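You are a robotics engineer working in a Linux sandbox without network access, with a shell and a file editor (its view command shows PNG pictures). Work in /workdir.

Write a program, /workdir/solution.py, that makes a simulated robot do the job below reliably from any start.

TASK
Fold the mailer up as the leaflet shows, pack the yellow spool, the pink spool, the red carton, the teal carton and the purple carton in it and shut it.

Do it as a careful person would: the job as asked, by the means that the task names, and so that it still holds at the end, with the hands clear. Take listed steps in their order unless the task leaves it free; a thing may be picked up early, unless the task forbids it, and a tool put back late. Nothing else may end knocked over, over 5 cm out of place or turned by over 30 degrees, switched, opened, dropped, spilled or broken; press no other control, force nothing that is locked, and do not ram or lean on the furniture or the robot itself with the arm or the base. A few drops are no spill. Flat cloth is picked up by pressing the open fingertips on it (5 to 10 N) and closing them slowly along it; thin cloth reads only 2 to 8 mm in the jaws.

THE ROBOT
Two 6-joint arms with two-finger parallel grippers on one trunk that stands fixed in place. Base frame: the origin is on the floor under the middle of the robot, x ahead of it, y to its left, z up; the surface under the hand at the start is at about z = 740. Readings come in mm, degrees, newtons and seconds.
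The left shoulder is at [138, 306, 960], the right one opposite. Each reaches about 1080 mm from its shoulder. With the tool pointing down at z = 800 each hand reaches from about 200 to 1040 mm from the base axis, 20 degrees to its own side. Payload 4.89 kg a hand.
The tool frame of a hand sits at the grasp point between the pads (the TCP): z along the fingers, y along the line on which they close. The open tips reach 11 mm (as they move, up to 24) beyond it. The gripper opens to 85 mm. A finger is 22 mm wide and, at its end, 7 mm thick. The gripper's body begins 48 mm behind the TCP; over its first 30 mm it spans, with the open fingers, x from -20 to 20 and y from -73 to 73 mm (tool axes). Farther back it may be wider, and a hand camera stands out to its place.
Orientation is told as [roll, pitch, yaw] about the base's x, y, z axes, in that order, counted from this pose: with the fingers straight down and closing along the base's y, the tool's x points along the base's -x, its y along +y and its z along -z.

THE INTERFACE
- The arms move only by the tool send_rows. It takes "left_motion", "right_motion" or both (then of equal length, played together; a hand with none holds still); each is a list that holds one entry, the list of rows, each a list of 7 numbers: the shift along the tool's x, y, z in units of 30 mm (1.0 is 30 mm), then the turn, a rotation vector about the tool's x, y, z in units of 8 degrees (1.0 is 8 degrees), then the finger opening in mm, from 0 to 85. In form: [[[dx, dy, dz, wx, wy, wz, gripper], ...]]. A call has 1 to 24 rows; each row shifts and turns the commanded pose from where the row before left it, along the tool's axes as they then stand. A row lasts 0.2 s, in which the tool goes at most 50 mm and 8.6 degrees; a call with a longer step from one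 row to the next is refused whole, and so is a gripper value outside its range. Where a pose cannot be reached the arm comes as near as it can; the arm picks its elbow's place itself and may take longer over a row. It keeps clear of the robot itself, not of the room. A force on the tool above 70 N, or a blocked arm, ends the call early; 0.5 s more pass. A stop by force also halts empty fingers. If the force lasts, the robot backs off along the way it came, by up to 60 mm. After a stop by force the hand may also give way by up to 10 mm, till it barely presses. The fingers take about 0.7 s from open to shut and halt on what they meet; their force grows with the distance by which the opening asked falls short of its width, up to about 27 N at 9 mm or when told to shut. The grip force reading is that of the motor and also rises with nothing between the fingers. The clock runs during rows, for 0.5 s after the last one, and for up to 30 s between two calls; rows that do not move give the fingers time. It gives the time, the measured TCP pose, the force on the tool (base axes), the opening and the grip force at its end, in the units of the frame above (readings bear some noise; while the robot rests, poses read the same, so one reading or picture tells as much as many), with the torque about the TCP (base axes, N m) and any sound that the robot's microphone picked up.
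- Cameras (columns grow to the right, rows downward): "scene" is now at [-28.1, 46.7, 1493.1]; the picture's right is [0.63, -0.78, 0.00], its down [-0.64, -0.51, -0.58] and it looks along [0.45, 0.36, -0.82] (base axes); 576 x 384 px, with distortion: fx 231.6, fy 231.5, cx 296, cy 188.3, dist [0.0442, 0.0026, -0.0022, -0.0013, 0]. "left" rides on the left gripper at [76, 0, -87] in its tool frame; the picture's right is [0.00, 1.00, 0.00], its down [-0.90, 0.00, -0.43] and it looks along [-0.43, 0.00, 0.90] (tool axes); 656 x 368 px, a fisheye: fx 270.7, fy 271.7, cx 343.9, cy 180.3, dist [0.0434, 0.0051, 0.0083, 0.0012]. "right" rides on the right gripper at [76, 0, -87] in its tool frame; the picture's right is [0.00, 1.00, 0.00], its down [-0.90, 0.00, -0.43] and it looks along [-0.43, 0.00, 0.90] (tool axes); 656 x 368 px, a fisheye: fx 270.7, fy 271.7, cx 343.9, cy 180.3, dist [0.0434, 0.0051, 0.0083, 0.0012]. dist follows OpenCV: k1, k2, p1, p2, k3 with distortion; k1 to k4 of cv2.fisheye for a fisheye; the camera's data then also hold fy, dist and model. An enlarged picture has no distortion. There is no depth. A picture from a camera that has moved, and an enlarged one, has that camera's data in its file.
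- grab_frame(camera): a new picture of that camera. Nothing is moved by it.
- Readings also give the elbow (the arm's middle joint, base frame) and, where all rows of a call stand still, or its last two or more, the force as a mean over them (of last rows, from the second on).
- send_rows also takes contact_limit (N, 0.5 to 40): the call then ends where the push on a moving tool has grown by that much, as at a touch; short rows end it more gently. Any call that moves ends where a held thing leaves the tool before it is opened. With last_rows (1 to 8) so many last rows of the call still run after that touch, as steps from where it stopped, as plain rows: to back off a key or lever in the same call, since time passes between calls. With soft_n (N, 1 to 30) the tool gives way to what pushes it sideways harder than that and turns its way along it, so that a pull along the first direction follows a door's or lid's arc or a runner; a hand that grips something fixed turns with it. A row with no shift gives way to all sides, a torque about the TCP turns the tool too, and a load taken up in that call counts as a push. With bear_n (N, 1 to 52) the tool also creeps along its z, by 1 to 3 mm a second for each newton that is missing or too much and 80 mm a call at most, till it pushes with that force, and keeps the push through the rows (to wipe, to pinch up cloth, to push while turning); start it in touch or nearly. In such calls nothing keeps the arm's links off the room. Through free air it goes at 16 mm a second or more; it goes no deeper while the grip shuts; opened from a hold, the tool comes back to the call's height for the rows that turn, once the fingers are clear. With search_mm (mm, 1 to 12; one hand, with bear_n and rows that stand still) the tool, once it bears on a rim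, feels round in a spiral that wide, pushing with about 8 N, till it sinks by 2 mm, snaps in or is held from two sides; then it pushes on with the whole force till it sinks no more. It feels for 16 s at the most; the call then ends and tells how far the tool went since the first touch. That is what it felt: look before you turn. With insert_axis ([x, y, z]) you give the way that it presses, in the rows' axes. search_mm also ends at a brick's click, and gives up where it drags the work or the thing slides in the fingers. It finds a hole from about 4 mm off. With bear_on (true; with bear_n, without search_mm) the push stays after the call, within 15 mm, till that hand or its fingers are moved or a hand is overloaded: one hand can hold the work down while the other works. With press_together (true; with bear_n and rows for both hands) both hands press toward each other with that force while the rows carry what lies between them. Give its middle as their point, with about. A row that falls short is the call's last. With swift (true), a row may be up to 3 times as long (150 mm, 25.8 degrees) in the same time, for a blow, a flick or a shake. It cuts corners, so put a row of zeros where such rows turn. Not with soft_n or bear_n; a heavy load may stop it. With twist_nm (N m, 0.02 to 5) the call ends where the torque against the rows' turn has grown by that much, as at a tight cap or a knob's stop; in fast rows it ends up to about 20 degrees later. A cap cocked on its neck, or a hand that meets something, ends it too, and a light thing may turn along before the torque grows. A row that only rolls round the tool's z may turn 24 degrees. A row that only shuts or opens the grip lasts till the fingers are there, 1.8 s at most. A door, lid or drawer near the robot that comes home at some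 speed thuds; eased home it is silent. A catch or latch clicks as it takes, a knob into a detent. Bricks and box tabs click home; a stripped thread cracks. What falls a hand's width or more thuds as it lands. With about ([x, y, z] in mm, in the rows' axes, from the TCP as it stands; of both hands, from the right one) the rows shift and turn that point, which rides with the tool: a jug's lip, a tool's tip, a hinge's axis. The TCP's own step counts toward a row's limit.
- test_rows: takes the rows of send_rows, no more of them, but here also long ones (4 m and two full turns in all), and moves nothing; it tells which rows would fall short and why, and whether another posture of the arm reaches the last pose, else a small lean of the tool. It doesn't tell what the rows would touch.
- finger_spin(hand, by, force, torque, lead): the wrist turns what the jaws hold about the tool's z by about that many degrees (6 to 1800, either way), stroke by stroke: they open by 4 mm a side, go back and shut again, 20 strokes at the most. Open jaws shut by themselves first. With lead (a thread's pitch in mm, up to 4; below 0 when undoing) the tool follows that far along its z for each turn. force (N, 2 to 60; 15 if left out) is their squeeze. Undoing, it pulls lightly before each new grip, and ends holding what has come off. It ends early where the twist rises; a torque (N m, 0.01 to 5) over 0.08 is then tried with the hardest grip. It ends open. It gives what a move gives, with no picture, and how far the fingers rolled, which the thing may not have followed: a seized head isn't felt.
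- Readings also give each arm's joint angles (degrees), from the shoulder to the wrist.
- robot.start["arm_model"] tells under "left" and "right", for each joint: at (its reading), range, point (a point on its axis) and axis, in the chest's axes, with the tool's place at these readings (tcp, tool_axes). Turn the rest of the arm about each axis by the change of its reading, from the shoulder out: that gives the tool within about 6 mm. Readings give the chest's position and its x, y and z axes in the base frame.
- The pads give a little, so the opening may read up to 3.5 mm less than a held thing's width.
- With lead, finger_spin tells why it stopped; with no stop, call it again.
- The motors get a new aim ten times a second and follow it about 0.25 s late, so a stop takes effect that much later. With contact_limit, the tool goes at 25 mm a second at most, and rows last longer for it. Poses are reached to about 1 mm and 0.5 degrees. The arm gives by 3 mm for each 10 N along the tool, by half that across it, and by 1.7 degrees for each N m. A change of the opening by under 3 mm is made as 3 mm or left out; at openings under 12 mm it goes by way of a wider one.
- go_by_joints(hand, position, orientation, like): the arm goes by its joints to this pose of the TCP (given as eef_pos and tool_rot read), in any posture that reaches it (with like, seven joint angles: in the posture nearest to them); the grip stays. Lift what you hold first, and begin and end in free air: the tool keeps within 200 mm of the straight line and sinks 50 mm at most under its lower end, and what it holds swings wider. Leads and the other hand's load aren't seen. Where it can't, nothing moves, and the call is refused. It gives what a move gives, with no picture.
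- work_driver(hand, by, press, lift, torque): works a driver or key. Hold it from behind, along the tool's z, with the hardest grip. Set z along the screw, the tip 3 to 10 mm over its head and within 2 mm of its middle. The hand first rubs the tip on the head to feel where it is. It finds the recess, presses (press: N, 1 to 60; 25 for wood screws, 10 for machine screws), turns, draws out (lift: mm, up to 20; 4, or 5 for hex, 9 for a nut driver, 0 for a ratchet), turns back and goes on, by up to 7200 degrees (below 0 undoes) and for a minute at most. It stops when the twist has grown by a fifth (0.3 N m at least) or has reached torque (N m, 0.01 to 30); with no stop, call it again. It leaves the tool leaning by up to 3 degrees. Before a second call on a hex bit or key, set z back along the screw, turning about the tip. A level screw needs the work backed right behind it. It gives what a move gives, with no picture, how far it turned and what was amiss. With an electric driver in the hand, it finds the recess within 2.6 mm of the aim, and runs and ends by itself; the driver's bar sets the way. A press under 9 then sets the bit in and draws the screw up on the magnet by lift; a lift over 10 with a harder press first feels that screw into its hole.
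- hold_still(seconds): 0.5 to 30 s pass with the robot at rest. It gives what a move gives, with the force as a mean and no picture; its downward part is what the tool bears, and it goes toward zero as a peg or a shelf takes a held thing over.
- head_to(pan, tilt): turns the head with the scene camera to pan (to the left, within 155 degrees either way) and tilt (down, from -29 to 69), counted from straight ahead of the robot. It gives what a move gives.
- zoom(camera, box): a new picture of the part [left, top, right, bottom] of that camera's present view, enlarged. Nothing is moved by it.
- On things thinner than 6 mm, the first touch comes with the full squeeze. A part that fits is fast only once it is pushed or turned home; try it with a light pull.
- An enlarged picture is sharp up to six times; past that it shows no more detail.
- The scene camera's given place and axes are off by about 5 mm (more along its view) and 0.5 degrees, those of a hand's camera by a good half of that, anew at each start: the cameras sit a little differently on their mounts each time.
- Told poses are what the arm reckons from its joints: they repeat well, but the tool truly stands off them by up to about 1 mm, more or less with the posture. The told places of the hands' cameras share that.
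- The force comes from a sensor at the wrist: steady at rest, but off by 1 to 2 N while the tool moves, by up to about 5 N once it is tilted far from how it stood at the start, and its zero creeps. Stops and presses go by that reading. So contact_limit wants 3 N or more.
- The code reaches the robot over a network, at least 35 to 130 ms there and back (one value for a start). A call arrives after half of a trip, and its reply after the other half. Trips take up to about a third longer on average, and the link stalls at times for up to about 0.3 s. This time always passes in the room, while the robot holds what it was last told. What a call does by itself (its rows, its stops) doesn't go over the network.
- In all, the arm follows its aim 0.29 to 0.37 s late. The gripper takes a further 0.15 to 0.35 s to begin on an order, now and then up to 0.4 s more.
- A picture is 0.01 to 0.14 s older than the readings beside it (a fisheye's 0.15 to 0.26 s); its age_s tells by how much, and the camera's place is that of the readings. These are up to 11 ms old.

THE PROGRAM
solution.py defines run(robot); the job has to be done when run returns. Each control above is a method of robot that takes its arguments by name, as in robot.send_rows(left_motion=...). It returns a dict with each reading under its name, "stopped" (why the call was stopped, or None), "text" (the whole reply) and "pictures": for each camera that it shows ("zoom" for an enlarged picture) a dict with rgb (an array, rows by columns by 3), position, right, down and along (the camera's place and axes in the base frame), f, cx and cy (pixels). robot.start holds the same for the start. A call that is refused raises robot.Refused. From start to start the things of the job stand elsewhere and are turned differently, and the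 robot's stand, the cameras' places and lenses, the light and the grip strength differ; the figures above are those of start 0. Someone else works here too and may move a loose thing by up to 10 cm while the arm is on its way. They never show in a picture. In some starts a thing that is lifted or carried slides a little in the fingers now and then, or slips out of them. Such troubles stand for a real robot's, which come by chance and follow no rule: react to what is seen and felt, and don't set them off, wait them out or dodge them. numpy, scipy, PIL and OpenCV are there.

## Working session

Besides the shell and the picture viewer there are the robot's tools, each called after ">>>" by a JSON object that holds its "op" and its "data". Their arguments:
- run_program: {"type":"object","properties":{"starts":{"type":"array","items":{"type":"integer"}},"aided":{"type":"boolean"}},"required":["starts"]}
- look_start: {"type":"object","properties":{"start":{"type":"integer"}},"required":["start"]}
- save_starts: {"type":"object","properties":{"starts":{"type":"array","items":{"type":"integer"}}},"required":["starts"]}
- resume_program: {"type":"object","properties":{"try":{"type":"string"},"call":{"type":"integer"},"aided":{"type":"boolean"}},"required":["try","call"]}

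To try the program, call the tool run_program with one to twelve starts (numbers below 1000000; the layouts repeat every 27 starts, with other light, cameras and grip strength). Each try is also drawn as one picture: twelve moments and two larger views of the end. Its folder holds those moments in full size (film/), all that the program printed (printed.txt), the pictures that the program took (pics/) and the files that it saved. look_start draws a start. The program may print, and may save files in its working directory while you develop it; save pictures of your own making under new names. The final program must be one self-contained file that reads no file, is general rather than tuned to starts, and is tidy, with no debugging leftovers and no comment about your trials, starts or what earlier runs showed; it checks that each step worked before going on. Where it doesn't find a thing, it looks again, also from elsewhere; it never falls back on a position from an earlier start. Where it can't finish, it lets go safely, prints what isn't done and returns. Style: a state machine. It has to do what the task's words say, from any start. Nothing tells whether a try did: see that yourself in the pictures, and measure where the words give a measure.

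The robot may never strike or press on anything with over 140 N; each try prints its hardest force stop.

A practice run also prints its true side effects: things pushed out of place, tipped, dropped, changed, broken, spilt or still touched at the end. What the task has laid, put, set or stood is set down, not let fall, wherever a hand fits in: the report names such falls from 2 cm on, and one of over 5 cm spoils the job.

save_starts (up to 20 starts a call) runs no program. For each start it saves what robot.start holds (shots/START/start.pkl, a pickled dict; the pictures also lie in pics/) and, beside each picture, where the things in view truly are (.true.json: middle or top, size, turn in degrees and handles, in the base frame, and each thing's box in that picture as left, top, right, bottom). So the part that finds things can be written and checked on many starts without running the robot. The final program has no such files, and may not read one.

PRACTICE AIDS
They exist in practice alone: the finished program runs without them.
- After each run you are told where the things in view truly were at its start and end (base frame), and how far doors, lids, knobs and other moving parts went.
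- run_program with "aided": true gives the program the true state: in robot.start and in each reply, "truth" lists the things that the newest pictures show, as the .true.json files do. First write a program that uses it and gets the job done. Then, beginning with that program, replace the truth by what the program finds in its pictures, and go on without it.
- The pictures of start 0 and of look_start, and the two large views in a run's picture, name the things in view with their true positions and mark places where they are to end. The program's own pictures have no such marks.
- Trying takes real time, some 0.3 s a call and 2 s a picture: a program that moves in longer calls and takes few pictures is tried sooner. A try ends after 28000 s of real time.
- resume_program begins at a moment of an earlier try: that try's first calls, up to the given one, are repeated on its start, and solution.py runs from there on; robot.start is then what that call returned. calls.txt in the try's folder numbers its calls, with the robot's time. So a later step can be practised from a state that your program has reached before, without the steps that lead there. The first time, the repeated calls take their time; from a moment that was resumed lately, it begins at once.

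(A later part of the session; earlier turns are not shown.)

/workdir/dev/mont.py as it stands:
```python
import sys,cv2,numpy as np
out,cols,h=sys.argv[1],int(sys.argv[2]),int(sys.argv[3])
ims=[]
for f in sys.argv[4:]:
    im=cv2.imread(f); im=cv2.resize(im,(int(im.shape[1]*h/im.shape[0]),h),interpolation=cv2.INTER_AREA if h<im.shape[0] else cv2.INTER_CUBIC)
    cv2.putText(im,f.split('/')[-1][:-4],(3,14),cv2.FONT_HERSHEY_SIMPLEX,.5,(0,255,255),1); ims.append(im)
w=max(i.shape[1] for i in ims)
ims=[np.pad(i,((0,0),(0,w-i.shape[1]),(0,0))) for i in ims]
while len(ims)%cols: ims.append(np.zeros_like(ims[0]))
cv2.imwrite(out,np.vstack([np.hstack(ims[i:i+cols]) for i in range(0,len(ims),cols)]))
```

>>> {"op": "run_program", "data": {"starts": [14,0,1,22], "aided": true}}

```text
start 14: the program crashed; ended at 68 s after 29 calls; force stops 0; side effects: none; picture: runs/046_start14/film.png
truly, at the start (base frame, mm): mailer middle [426.0, 31.0, 741.0], turned -87.0 degrees; yellow spool middle [546.0, 274.0, 748.0], turned 2.0 degrees; mailer inside top [428.0, 31.0, 743.0], turned -87.0 degrees; pink spool middle [309.0, 229.0, 748.0], turned -6.0 degrees; red carton middle [454.0, -235.0, 748.0], turned -16.0 degrees; teal carton middle [366.0, -307.0, 748.0], turned 8.0 degrees; purple carton middle [548.0, -317.0, 748.0], turned 27.0 degrees; leaflet middle [776.0, 353.0, 873.0], turned -92.0 degrees; mailer left lid wing middle [609.0, 155.0, 741.0], turned to 0.0 degrees (shut 90.0, open 0.0); mailer left back ear middle [515.0, 161.0, 741.0], turned to 0.0 degrees (shut 90.0, open 0.0); mailer left side middle [420.0, 156.0, 741.0], turned to 0.0 degrees (shut 90.0, open 0.0); mailer lid middle [612.0, 40.0, 741.0], turned to -0.0 degrees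 (shut 90.0, open 0.0); mailer back wall middle [522.0, 35.0, 741.0], turned to -0.0 degrees (shut 90.0, open 0.0); mailer lid flap middle [698.0, 44.0, 741.0], turned to 0.0 degrees (shut 90.0, open 0.0); red bead pot middle [515.0, 510.0, 753.0], turned -90.0 degrees; mailer left front ear middle [322.0, 151.0, 741.0], turned to -0.0 degrees (shut 90.0, open 0.0)
truly, at the end (base frame, mm): mailer middle [426.0, 31.0, 741.0], turned -87.0 degrees; yellow spool middle [546.0, 274.0, 748.0], turned 2.0 degrees; mailer inside top [428.0, 31.0, 743.0], turned -87.0 degrees; pink spool middle [309.0, 229.0, 748.0], turned -6.0 degrees; red carton middle [453.0, -356.0, 748.0], turned -16.0 degrees; teal carton middle [366.0, -307.0, 748.0], turned 8.0 degrees; purple carton middle [548.0, -317.0, 748.0], turned 27.0 degrees; mailer right side middle [432.0, -95.0, 741.0], turned to 0.0 degrees (shut 90.0, open 0.0); mailer right back ear middle [527.0, -90.0, 741.0], turned to 0.0 degrees (shut 90.0, open 0.0); mailer right front ear middle [335.0, -99.0, 741.0], turned to -0.0 degrees (shut 90.0, open 0.0); bell sinker middle [405.0, 510.0, 753.0], turned -90.0 degrees; bell sinker middle [405.0, 580.0, 753.0], turned -90.0 degrees; red bead pot middle [515.0, 510.0, 753.0], turned -90.0 degrees; mailer right lid wing middle [621.0, -75.0, 741.0], turned to 0.0 degrees (shut 90.0, open 0.0); blue swivel pot middle [515.0, 580.0, 753.0], turned -90.0 degrees; bell sinker middle [405.0, 650.0, 753.0], turned -90.0 degrees
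truly, parts that move: mailer left lid wing turns from 90 (shut) to 0 (open) degrees: 0 at the start, 0 to 0 on the way, 0 at the end; mailer left back ear turns from 90 (shut) to 0 (open) degrees: 0 at the start, 0 to 0 on the way, 0 at the end; mailer left side turns from 90 (shut) to 0 (open) degrees: 0 at the start, 0 to 0 on the way, 0 at the end; mailer lid turns from 90 (shut) to 0 (open) degrees: -0 at the start, -0 to -0 on the way, -0 at the end; mailer back wall turns from 90 (shut) to 0 (open) degrees: -0 at the start, -0 to -0 on the way, -0 at the end; mailer lid flap turns from 90 (shut) to 0 (open) degrees: 0 at the start, 0 to 0 on the way, 0 at the end; mailer left front ear turns from 90 (shut) to 0 (open) degrees: -0 at the start, -0 to -0 on the way, -0 at the end; mailer right front ear turns from 90 (shut) to 0 (open) degrees: -0 at the start, -0 to -0 on the way, -0 at the end
Traceback (most recent call last):
  File "solution.py", line 1771, in run
    Job(robot).run()
    ~~~~~~~~~~~~~~^^
  File "solution.py", line 1335, in run
    state = self.handlers[state]()
  File "solution.py", line 1805, in _w
    try: r=f(self,*a,**k)
           ~^^^^^^^^^^^^^
  File "solution.py", line 1649, in arrange
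    self.put_aside(blocking[0], route)
    ~~~~~~~~~~~~~~^^^^^^^^^^^^^^^^^^^^
  File "solution.py", line 1812, in _w
    _log('   items',*[f"{n.split()[0]}{p}"+(f"e{p[:2]-_T[n]['centre'][:2]}" if n in _T else '') for n,p in self.items.items() if name=='survey' or n in a or (name=='pack_item' and n in self.packed)])
                                                                                                                                                   ^^^^^^
ValueError: The truth value of an array with more than one element is ambiguous. Use a.any() or a.all()

start 0: the program crashed; ended at 88 s after 51 calls; force stops 0; side effects: none; picture: runs/046_start0/film.png
truly, at the start (base frame, mm): mailer middle [454.0, 372.0, 741.0], turned -82.0 degrees; yellow spool middle [455.0, 604.0, 748.0], turned 29.0 degrees; mailer inside top [456.0, 372.0, 743.0], turned -82.0 degrees; pink spool middle [425.0, 702.0, 748.0], turned 138.0 degrees; red carton middle [294.0, 209.0, 748.0], turned 8.0 degrees; teal carton middle [610.0, 165.0, 748.0], turned 18.0 degrees; purple carton middle [494.0, 88.0, 748.0], turned -29.0 degrees; mailer left front ear middle [340.0, 482.0, 741.0], turned to -0.0 degrees (shut 90.0, open 0.0); mailer left side middle [436.0, 496.0, 741.0], turned to 0.0 degrees (shut 90.0, open 0.0); mailer front wall middle [360.0, 358.0, 741.0], turned to -0.0 degrees (shut 90.0, open 0.0); mailer wall top middle [332.0, 354.0, 741.0], turned to -0.0 degrees (shut 90.0, open 0.0); mailer left back ear middle [530.0, 510.0, 741.0], turned to 0.0 degrees (shut 90.0, open 0.0); mailer inner wall middle [306.0, 350.0, 741.0], turned to -0.0 degrees (shut 90.0, open 0.0); mailer right side middle [472.0, 247.0, 741.0], turned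 to 0.0 degrees (shut 90.0, open 0.0); mailer back wall middle [549.0, 386.0, 741.0], turned to -0.0 degrees (shut 90.0, open 0.0); mailer right front ear middle [376.0, 233.0, 741.0], turned to -0.0 degrees (shut 90.0, open 0.0)
truly, at the end (base frame, mm): mailer middle [454.0, 372.0, 741.0], turned -82.0 degrees; yellow spool middle [455.0, 604.0, 748.0], turned 29.0 degrees; mailer inside top [456.0, 372.0, 743.0], turned -82.0 degrees; pink spool middle [425.0, 702.0, 748.0], turned 138.0 degrees; red carton middle [294.0, 209.0, 748.0], turned 8.0 degrees; teal carton middle [788.0, 11.0, 748.0], turned 12.0 degrees; purple carton middle [494.0, 88.0, 748.0], turned -29.0 degrees; mailer right lid wing middle [658.0, 285.0, 741.0], turned to 0.0 degrees (shut 90.0, open 0.0); mailer right back ear middle [567.0, 261.0, 741.0], turned to 0.0 degrees (shut 90.0, open 0.0); mailer right side middle [472.0, 247.0, 741.0], turned to 0.0 degrees (shut 90.0, open 0.0); mailer lid flap middle [724.0, 411.0, 741.0], turned to 0.0 degrees (shut 90.0, open 0.0); mailer lid middle [639.0, 399.0, 741.0], turned to -0.0 degrees (shut 90.0, open 0.0)
truly, parts that move: mailer left front ear turns from 90 (shut) to 0 (open) degrees: -0 at the start, -0 to -0 on the way, -0 at the end; mailer left side turns from 90 (shut) to 0 (open) degrees: 0 at the start, 0 to 0 on the way, 0 at the end; mailer front wall turns from 90 (shut) to 0 (open) degrees: -0 at the start, -0 to -0 on the way, -0 at the end; mailer wall top turns from 90 (shut) to 0 (open) degrees: -0 at the start, -0 to -0 on the way, -0 at the end; mailer left back ear turns from 90 (shut) to 0 (open) degrees: 0 at the start, 0 to 0 on the way, 0 at the end; mailer inner wall turns from 90 (shut) to 0 (open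) degrees: -0 at the start, -0 to -0 on the way, -0 at the end; mailer right side turns from 90 (shut) to 0 (open) degrees: 0 at the start, 0 to 0 on the way, 0 at the end; mailer back wall turns from 90 (shut) to 0 (open) degrees: -0 at the start, -0 to -0 on the way, -0 at the end
Trouble trying to make room to work: the teal carton is not in the grip.
Traceback (most recent call last):
  File "solution.py", line 1771, in run
    Job(robot).run()
    ~~~~~~~~~~~~~~^^
  File "solution.py", line 1335, in run
    state = self.handlers[state]()
  File "solution.py", line 1805, in _w
    try: r=f(self,*a,**k)
           ~^^^^^^^^^^^^^
  File "solution.py", line 1649, in arrange
    self.put_aside(blocking[0], route)
    ~~~~~~~~~~~~~~^^^^^^^^^^^^^^^^^^^^
  File "solution.py", line 1812, in _w
    _log('   items',*[f"{n.split()[0]}{p}"+(f"e{p[:2]-_T[n]['centre'][:2]}" if n in _T else '') for n,p in self.items.items() if name=='survey' or n in a or (name=='pack_item' and n in self.packed)])
                                                                                                                                                   ^^^^^^
ValueError: The truth value of an array with more than one element is ambiguous. Use a.any() or a.all()

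start 1: the program ran to its end; ended at 46 s after 61 calls; force stops 0; side effects: none; picture: runs/046_start1/film.png
truly, at the start (base frame, mm): mailer middle [646.0, -77.0, 741.0], turned -149.0 degrees; yellow spool middle [834.0, 93.0, 748.0], turned -141.0 degrees; mailer inside top [647.0, -79.0, 743.0], turned -149.0 degrees; pink spool middle [747.0, 142.0, 748.0], turned -74.0 degrees; red carton middle [392.0, -172.0, 748.0], turned -146.0 degrees; teal carton middle [480.0, -215.0, 748.0], turned 124.0 degrees; purple carton middle [436.0, -350.0, 748.0], turned -161.0 degrees; mailer right lid wing middle [645.0, -299.0, 741.0], turned to 0.0 degrees (shut 90.0, open 0.0); mailer inner wall middle [569.0, 52.0, 741.0], turned to -0.0 degrees (shut 90.0, open 0.0); mailer wall top middle [583.0, 29.0, 741.0], turned to -0.0 degrees (shut 90.0, open 0.0); mailer left front ear middle [704.0, 71.0, 741.0], turned to -0.0 degrees (shut 90.0, open 0.0); mailer front wall middle [597.0, 5.0, 741.0], turned to -0.0 degrees (shut 90.0, open 0.0); mailer lid flap middle [786.0, -311.0, 741.0], turned to 0.0 degrees (shut 90.0, open 0.0); mailer right back ear middle [588.0, -223.0, 741.0], turned to 0.0 degrees (shut 90.0, open 0.0); mailer lid middle [742.0, -237.0, 741.0], turned to -0.0 degrees (shut 90.0, open 0.0); light switch rocker middle [943.0, -377.0, 1243.0], turned to 7.0 degrees (shut -7.0, open 7.0)
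truly, at the end (base frame, mm): mailer middle [646.0, -77.0, 741.0], turned -149.0 degrees; yellow spool middle [834.0, 93.0, 748.0], turned -141.0 degrees; mailer inside top [647.0, -79.0, 743.0], turned -149.0 degrees; pink spool middle [747.0, 142.0, 748.0], turned -74.0 degrees; red carton middle [392.0, -172.0, 748.0], turned -146.0 degrees; teal carton middle [480.0, -215.0, 748.0], turned 124.0 degrees; purple carton middle [436.0, -350.0, 748.0], turned -161.0 degrees; mailer right back ear middle [588.0, -223.0, 741.0], turned to 0.0 degrees (shut 90.0, open 0.0); mailer right side middle [539.0, -142.0, 741.0], turned to 0.0 degrees (shut 90.0, open 0.0)
truly, parts that move: mailer right lid wing turns from 90 (shut) to 0 (open) degrees: 0 at the start, 0 to 0 on the way, 0 at the end; mailer inner wall turns from 90 (shut) to 0 (open) degrees: -0 at the start, -0 to -0 on the way, -0 at the end; mailer wall top turns from 90 (shut) to 0 (open) degrees: -0 at the start, -0 to -0 on the way, -0 at the end; mailer left front ear turns from 90 (shut) to 0 (open) degrees: -0 at the start, -0 to -0 on the way, -0 at the end; mailer front wall turns from 90 (shut) to 0 (open) degrees: -0 at the start, -0 to -0 on the way, -0 at the end; mailer lid flap turns from 90 (shut) to 0 (open) degrees: 0 at the start, 0 to 0 on the way, 0 at the end; mailer right back ear turns from 90 (shut) to 0 (open) degrees: 0 at the start, 0 to 0 on the way, 0 at the end; mailer lid turns from 90 (shut) to 0 (open) degrees: -0 at the start, -0 to -0 on the way, -0 at the end
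Trouble trying to find the mailer and the things: the mailer is not to be seen.
Trouble trying to find the mailer and the things: the mailer is not to be seen.
Trouble trying to find the mailer and the things: the mailer is not to be seen.
Trouble trying to find the mailer and the things: the mailer is not to be seen.
Trouble trying to find the mailer and the things: the mailer is not to be seen.
Not done: fold up the sides, fold in the ears, roll over the front wall, lock the tabs in their slots, crease the wings, crease the flap, fold up the back wall, pack the things, shut the lid.

start 22: the program crashed; ended at 71 s after 29 calls; force stops 0; side effects: none; picture: runs/046_start22/film.png
truly, at the start (base frame, mm): mailer middle [635.0, 385.0, 741.0], turned 61.0 degrees; yellow spool middle [376.0, 691.0, 748.0], turned 107.0 degrees; mailer inside top [633.0, 386.0, 743.0], turned 61.0 degrees; pink spool middle [589.0, 645.0, 748.0], turned -84.0 degrees; red carton middle [372.0, 273.0, 748.0], turned 180.0 degrees; teal carton middle [576.0, 102.0, 748.0], turned 97.0 degrees; purple carton middle [397.0, 158.0, 748.0], turned 63.0 degrees; mailer lid flap middle [397.0, 519.0, 741.0], turned to 0.0 degrees (shut 90.0, open 0.0); mailer lid middle [472.0, 477.0, 741.0], turned to 0.0 degrees (shut 90.0, open 0.0); mailer right lid wing middle [526.0, 578.0, 741.0], turned to 0.0 degrees (shut 90.0, open 0.0); mailer left lid wing middle [413.0, 378.0, 741.0], turned to 0.0 degrees (shut 90.0, open 0.0); mailer back wall middle [551.0, 432.0, 741.0], turned to -0.0 degrees (shut 90.0, open 0.0); mailer left side middle [573.0, 276.0, 741.0], turned to 0.0 degrees (shut 90.0, open 0.0); mailer left front ear middle [658.0, 228.0, 741.0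], turned to -0.0 degrees (shut 90.0, open 0.0); mailer right back ear middle [613.0, 541.0, 741.0], turned to 0.0 degrees (shut 90.0, open 0.0); mailer left back ear middle [490.0, 323.0, 741.0], turned to 0.0 degrees (shut 90.0, open 0.0)
truly, at the end (base frame, mm): mailer middle [635.0, 385.0, 741.0], turned 61.0 degrees; yellow spool middle [376.0, 691.0, 748.0], turned 107.0 degrees; mailer inside top [633.0, 386.0, 743.0], turned 61.0 degrees; pink spool middle [589.0, 645.0, 748.0], turned -84.0 degrees; red carton middle [372.0, 273.0, 748.0], turned 180.0 degrees; teal carton middle [739.0, 12.0, 748.0], turned 97.0 degrees; purple carton middle [397.0, 158.0, 748.0], turned 63.0 degrees; mailer left front ear middle [658.0, 228.0, 741.0], turned to -0.0 degrees (shut 90.0, open 0.0); mailer inner wall middle [766.0, 312.0, 741.0], turned to -0.0 degrees (shut 90.0, open 0.0); mailer left side middle [573.0, 276.0, 741.0], turned to 0.0 degrees (shut 90.0, open 0.0); mailer wall top middle [742.0, 325.0, 741.0], turned to -0.0 degrees (shut 90.0, open 0.0); mailer front wall middle [718.0, 339.0, 741.0], turned to -0.0 degrees (shut 90.0, open 0.0); mailer left back ear middle [490.0, 323.0, 741.0], turned to 0.0 degrees (shut 90.0, open 0.0); mailer right front ear middle [781.0, 447.0, 741.0], turned to -0.0 degrees (shut 90.0, open 0.0)
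truly, parts that move: mailer lid flap turns from 90 (shut) to 0 (open) degrees: 0 at the start, 0 to 0 on the way, 0 at the end; mailer lid turns from 90 (shut) to 0 (open) degrees: 0 at the start, 0 to 0 on the way, 0 at the end; mailer right lid wing turns from 90 (shut) to 0 (open) degrees: 0 at the start, 0 to 0 on the way, 0 at the end; mailer left lid wing turns from 90 (shut) to 0 (open) degrees: 0 at the start, 0 to 0 on the way, 0 at the end; mailer back wall turns from 90 (shut) to 0 (open) degrees: -0 at the start, -0 to -0 on the way, -0 at the end; mailer left side turns from 90 (shut) to 0 (open) degrees: 0 at the start, 0 to 0 on the way, 0 at the end; mailer left front ear turns from 90 (shut) to 0 (open) degrees: -0 at the start, -0 to -0 on the way, -0 at the end; mailer right back ear turns from 90 (shut) to 0 (open) degrees: 0 at the start, 0 to 0 on the way, 0 at the end
Traceback (most recent call last):
  File "solution.py", line 1771, in run
    Job(robot).run()
    ~~~~~~~~~~~~~~^^
  File "solution.py", line 1335, in run
    state = self.handlers[state]()
  File "solution.py", line 1805, in _w
    try: r=f(self,*a,**k)
           ~^^^^^^^^^^^^^
  File "solution.py", line 1649, in arrange
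    self.put_aside(blocking[0], route)
    ~~~~~~~~~~~~~~^^^^^^^^^^^^^^^^^^^^
  File "solution.py", line 1812, in _w
    _log('   items',*[f"{n.split()[0]}{p}"+(f"e{p[:2]-_T[n]['centre'][:2]}" if n in _T else '') for n,p in self.items.items() if name=='survey' or n in a or (name=='pack_item' and n in self.packed)])
                                                                                                                                                   ^^^^^^
ValueError: The truth value of an array with more than one element is ambiguous. Use a.any() or a.all()
```

```bash
cd /workdir; sed -i "s/or n in a or/or any(n is x or (isinstance(x,str) and n==x) for x in a) or/" dev/log.py; cut -c1-200 runs/046_start0/log.txt; grep -E '@|errors|items' runs/046_start{14,22}/log.txt | cut -c15-260;  head -12 runs/046_start1/log.txt | cut -c1-200
```

```text
## survey call 0 t 0.0 cpu 1
## calibrate call 3 t 0.0 cpu 3
  4 6.0 park:1390 l[-340.9  -95.5  290.4] F[-0.1 -0.3  0. ] w0.0 r[ 649.1 -236.9  290.4] F[-0.2  0.5 -0.1] w0.0 | 
  @ locate [464.  374.  -81.9] err [10.   2.   0.1] tilt 0 share 0.7 | 
  6 9.9 calibrate:1461 l[  3.7  61.7 178.2] F[ 0.3 -0.  -0.4] w0.0 | 
  8 15.4 calibrate:1461 l[ -2.9  61.6 178.4] F[-1.   0.7  0.1] w0.0 | 
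  10 19.2 park:1390 l[-342.5  -97.   290.4] F[ 0.5 -0.5  0.2] w0.0 | 
  11 24.5 calibrate:1461 r[  3.3  59.9 177.9] F[ 0.1 -0.6  0.7] w0.0 | 
  13 29.9 calibrate:1461 r[ 44.9  24.5 169.1] F[-0.6  0.2  0. ] w0.0 | 
  15 35.0 park:1390 r[ 647.  -237.   291.6] F[-0.1  0.3 -0.6] w0.0 | 
  @ locate [464.  374.1 -81.9] err [10.   2.1  0.1] tilt 0 share 0.69 | 
  @ calibrate [452.5 371.1 -81.6] err [-1.5 -0.9  0.4] tilt 0 share 1.0 | 
   errors [ 2.2  1.7  2.  -0.3 -0.2 -0.3] [ 0.6 -3.2  3.9  0.   0.   0. ] [ 1.8  1.3  0.5 -0.1 -0.2  0.2]
## search_item yellow spool call 17 t 35.0 cpu 7
## search_item pink spool call 20 t 35.0 cpu 7
   items yellow[454. 603.   0.]e[-1. -1.] pink[424. 702.   0.]e[-1.  0.] red[294. 210.   8.]e[0. 1.] teal[609. 164.  20.]e[-1. -1.] purple[496.  90. 148.]e[2. 2.]
## arrange call 23 t 35.0 cpu 16
  @ locate [452.5 371.1 -81.7] err [-1.5 -0.9  0.3] tilt 0 share 1.0 | 
## put_aside teal carton call 24 t 35.0 cpu 17
## pick teal carton call 24 t 35.0 cpu 17
  25 54.0 pick:1522 l[227.8 125.9  81.5] F[-0.2 -0.6  0.3] w57.8 | 
  27 55.7 pick:1535 l[226.4 126.7  21.9] F[0.7 0.3 0.4] w57.8 | 
  28 57.2 pick:1536 l[226.4 126.6   1.6] F[-0.2 -0.2  0. ] w57.8 | 
  29 59.6 pick:1538 l[226.5 126.7   1.6] F[0.1 0.8 0. ] w30.8 | 
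  30 61.9 pick:1540 l[226.5 126.7   1.5] F[0.1 0.5 0.4] w57.8 | 
!! FAILED pick the teal carton is not in the grip
!! FAILED put_aside the teal carton is not in the grip
!! FAILED arrange the teal carton is not in the grip
  31 63.5 let_go:1398 l[226.3 126.6 100.1] F[-0.1  0.3 -0.5] w57.8 | 
  32 64.3 let_go:1398 r[ 644.9 -227.5  301.1] F[ 0.7 -0.6  0.1] w0.0 | 
## arrange call 32 t 64.3 cpu 18
  @ locate [452.5 371.2 -81.6] err [-1.5 -0.8  0.4] tilt 0 share 1.0 | 
## put_aside teal carton call 34 t 64.3 cpu 18
## pick teal carton call 34 t 64.3 cpu 18
  35 66.8 park:1390 r[ 645.5 -228.7  289.7] F[ 0.2 -0.5  0.7] w0.0 | 
  36 68.5 pick:1522 l[226.2 125.3  81.1] F[0.3 0.5 0. ] w57.8 | 
## search_item teal carton call 37 t 68.5 cpu 19
  41 72.8 pick:1522 l[317.2 127.6  81. ] F[-0.8 -0.3  0. ] w57.8 | 
  43 74.5 pick:1535 l[318.4 127.2  21.3] F[ 0.4 -0.1  0.3] w57.8 | 
  44 75.9 pick:1536 l[318.6 127.3   1.2] F[ 0.9 -0.   0.2] w57.8 | 
  45 78.3 pick:1538 l[318.6 127.3   1.2] F[0.8 0.2 0.4] w35.7 | 
  46 79.2 pick:1542 l[318.3 127.2  13.7] F[ 0.8  0.3 -0.8] w35.7 | 
   items teal[625.  75.  12.]e[0. 0.]
  47 81.8 carry:1548 l[404.8 278.9  13.1] F[ 0.2  0.1 -0.6] w35.7 | 
  48 82.6 set_down:1555 l[404.8 278.8  13.1] F[-0.  -0.2  0.6] w35.7 | 
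  49 83.8 set_down:1556 l[404.9 279.2   1.2] F[ 0.7 -0.   1.2] w35.7 | 
  50 85.9 set_down:1558 l[404.9 279.1  -0.1] F[0.5 0.2 0.6] w42.9 | 
  51 87.8 set_down:1559 l[404.6 279.7  84.9] F[ 0.8 -0.3  0.2] w42.9 | 
14/log.txt:  @ locate [431.1  27.1 -87.1] err [ 5.1 -3.9 -0.1] tilt 0 share 1.0 | 
14/log.txt:  @ locate [431.2  27.1 -87.1] err [ 5.2 -3.9 -0.1] tilt 0 share 1.0 | 
14/log.txt:  @ calibrate [425.9  31.4 -87.3] err [-0.1  0.4 -0.3] tilt 0 share 0.97 | 
14/log.txt:   errors [-0.9  2.2 -5.7 -0.1 -0.2  0.3] [ 3.8  2.1 -3.   0.1  0.1  0.1] [ 0.2  1.6  1.4 -0.3 -0.1 -0.4]
14/log.txt:   items yellow[547. 275.   0.]e[1. 1.] pink[310. 230.   0.]e[1. 1.] red[ 451. -234.  168.]e[-3.  1.] teal[ 364. -308.    8.]e[-2. -1.] purple[ 551. -316.   28.]e[3. 1.]
14/log.txt:  @ locate [426.   31.3 -87.3] err [ 0.   0.3 -0.3] tilt 0 share 1.0 | 
14/log.txt:   items red[ 453. -234.  164.]e[-1.  0.]
22/log.txt:  @ locate [642.4 391.8  61.1] err [7.4 6.8 0.1] tilt 0 share 0.63 | 
22/log.txt:  @ locate [642.5 391.8  61.1] err [7.5 6.8 0.1] tilt 0 share 0.64 | 
22/log.txt:  @ calibrate [635.9 384.7  60.7] err [ 0.9 -0.3 -0.3] tilt 0 share 1.0 | 
22/log.txt:   errors [ 0.6  0.6  0.3 -0.3  0.2  0.2] [ 2.1  2.6 -5.9  0.  -0.1 -0.3] [-1.4  2.3  4.7 -0.4 -0.3  0. ]
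22/log.txt:   items yellow[377. 693.   0.]e[1. 2.] pink[592. 646.   0.]e[3. 1.] red[375. 275. 176.]e[3. 2.] teal[579. 102.  96.]e[3. 0.] purple[397. 155.  64.]e[ 0. -3.]
22/log.txt:  @ locate [635.8 384.7  60.7] err [ 0.8 -0.3 -0.3] tilt 0 share 1.0 | 
22/log.txt:   items teal[577. 102.  96.]e[1. 0.]
## survey call 0 t 0.0 cpu 1
## calibrate call 3 t 0.0 cpu 3
  4 6.0 park:1390 l[  95.4 -497.5  290.2] F[ 0.1  0.  -0.5] w0.0 r[425.3  51.5 289.3] F[ 0.1  0.7 -0.1] w0.0 | 
!! FAILED locate the mailer is not to be seen
!! FAILED calibrate the mailer is not to be seen
!! FAILED survey the mailer is not to be seen
  11 9.6 let_go:1398 l[  96.4 -497.9  300.4] F[-0.2 -0.1  0.3] w0.0 | 
  12 10.6 let_go:1398 r[424.7  51.2 299.5] F[-0.2 -0.3 -0.1] w0.0 | 
## survey call 12 t 10.6 cpu 5
## calibrate call 15 t 10.6 cpu 7
  16 14.2 park:1390 l[  95.8 -498.6  289.9] F[-0.4 -0.   0.8] w0.0 | 
!! FAILED locate the mailer is not to be seen
```

```bash
cd /workdir; ls runs/046_start1/pics | head -20 | tr '\n' ' '; ls runs/046_start0/pics | grep png | tr '\n' ' '; python3 dev/mont.py dev/m.png 3 380 runs/046_start1/pics/001_scene.png runs/046_start1/pics/005_zoom.png runs/046_start0/pics/037_left.png
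```

```text
000_left.json 000_left.png 000_right.json 000_right.png 000_scene.json 000_scene.png 001_scene.json 001_scene.png 002_left.json 002_left.png 003_right.json 003_right.png 006_zoom.json 006_zoom.png 007_scene.json 007_scene.png 008_zoom.json 008_zoom.png 009_scene.json 009_scene.png 000_left.png 000_right.png 000_scene.png 001_scene.png 002_left.png 003_right.png 006_zoom.png 008_left.png 011_left.png 015_right.png 018_right.png 021_zoom.png 022_scene.png 023_scene.png 024_left.png 025_right.png 026_scene.png 027_left.png 028_right.png 029_zoom.png 033_left.png 041_zoom.png 042_left.png 046_left.png 047_scene.png 048_left.png 049_right.png 051_left.png [ WARN:0@0.025] global loadsave.cpp:275 findDecoder imread_('runs/046_start1/pics/005_zoom.png'): can't open/read file: check file path/integrity
Traceback (most recent call last):
  File "/workdir/dev/mont.py", line 5, in <module>
    im=cv2.imread(f); im=cv2.resize(im,(int(im.shape[1]*h/im.shape[0]),h),interpolation=cv2.INTER_AREA if h<im.shape[0] else cv2.INTER_CUBIC)
                                            ^^^^^^^^
AttributeError: 'NoneType' object has no attribute 'shape'
```

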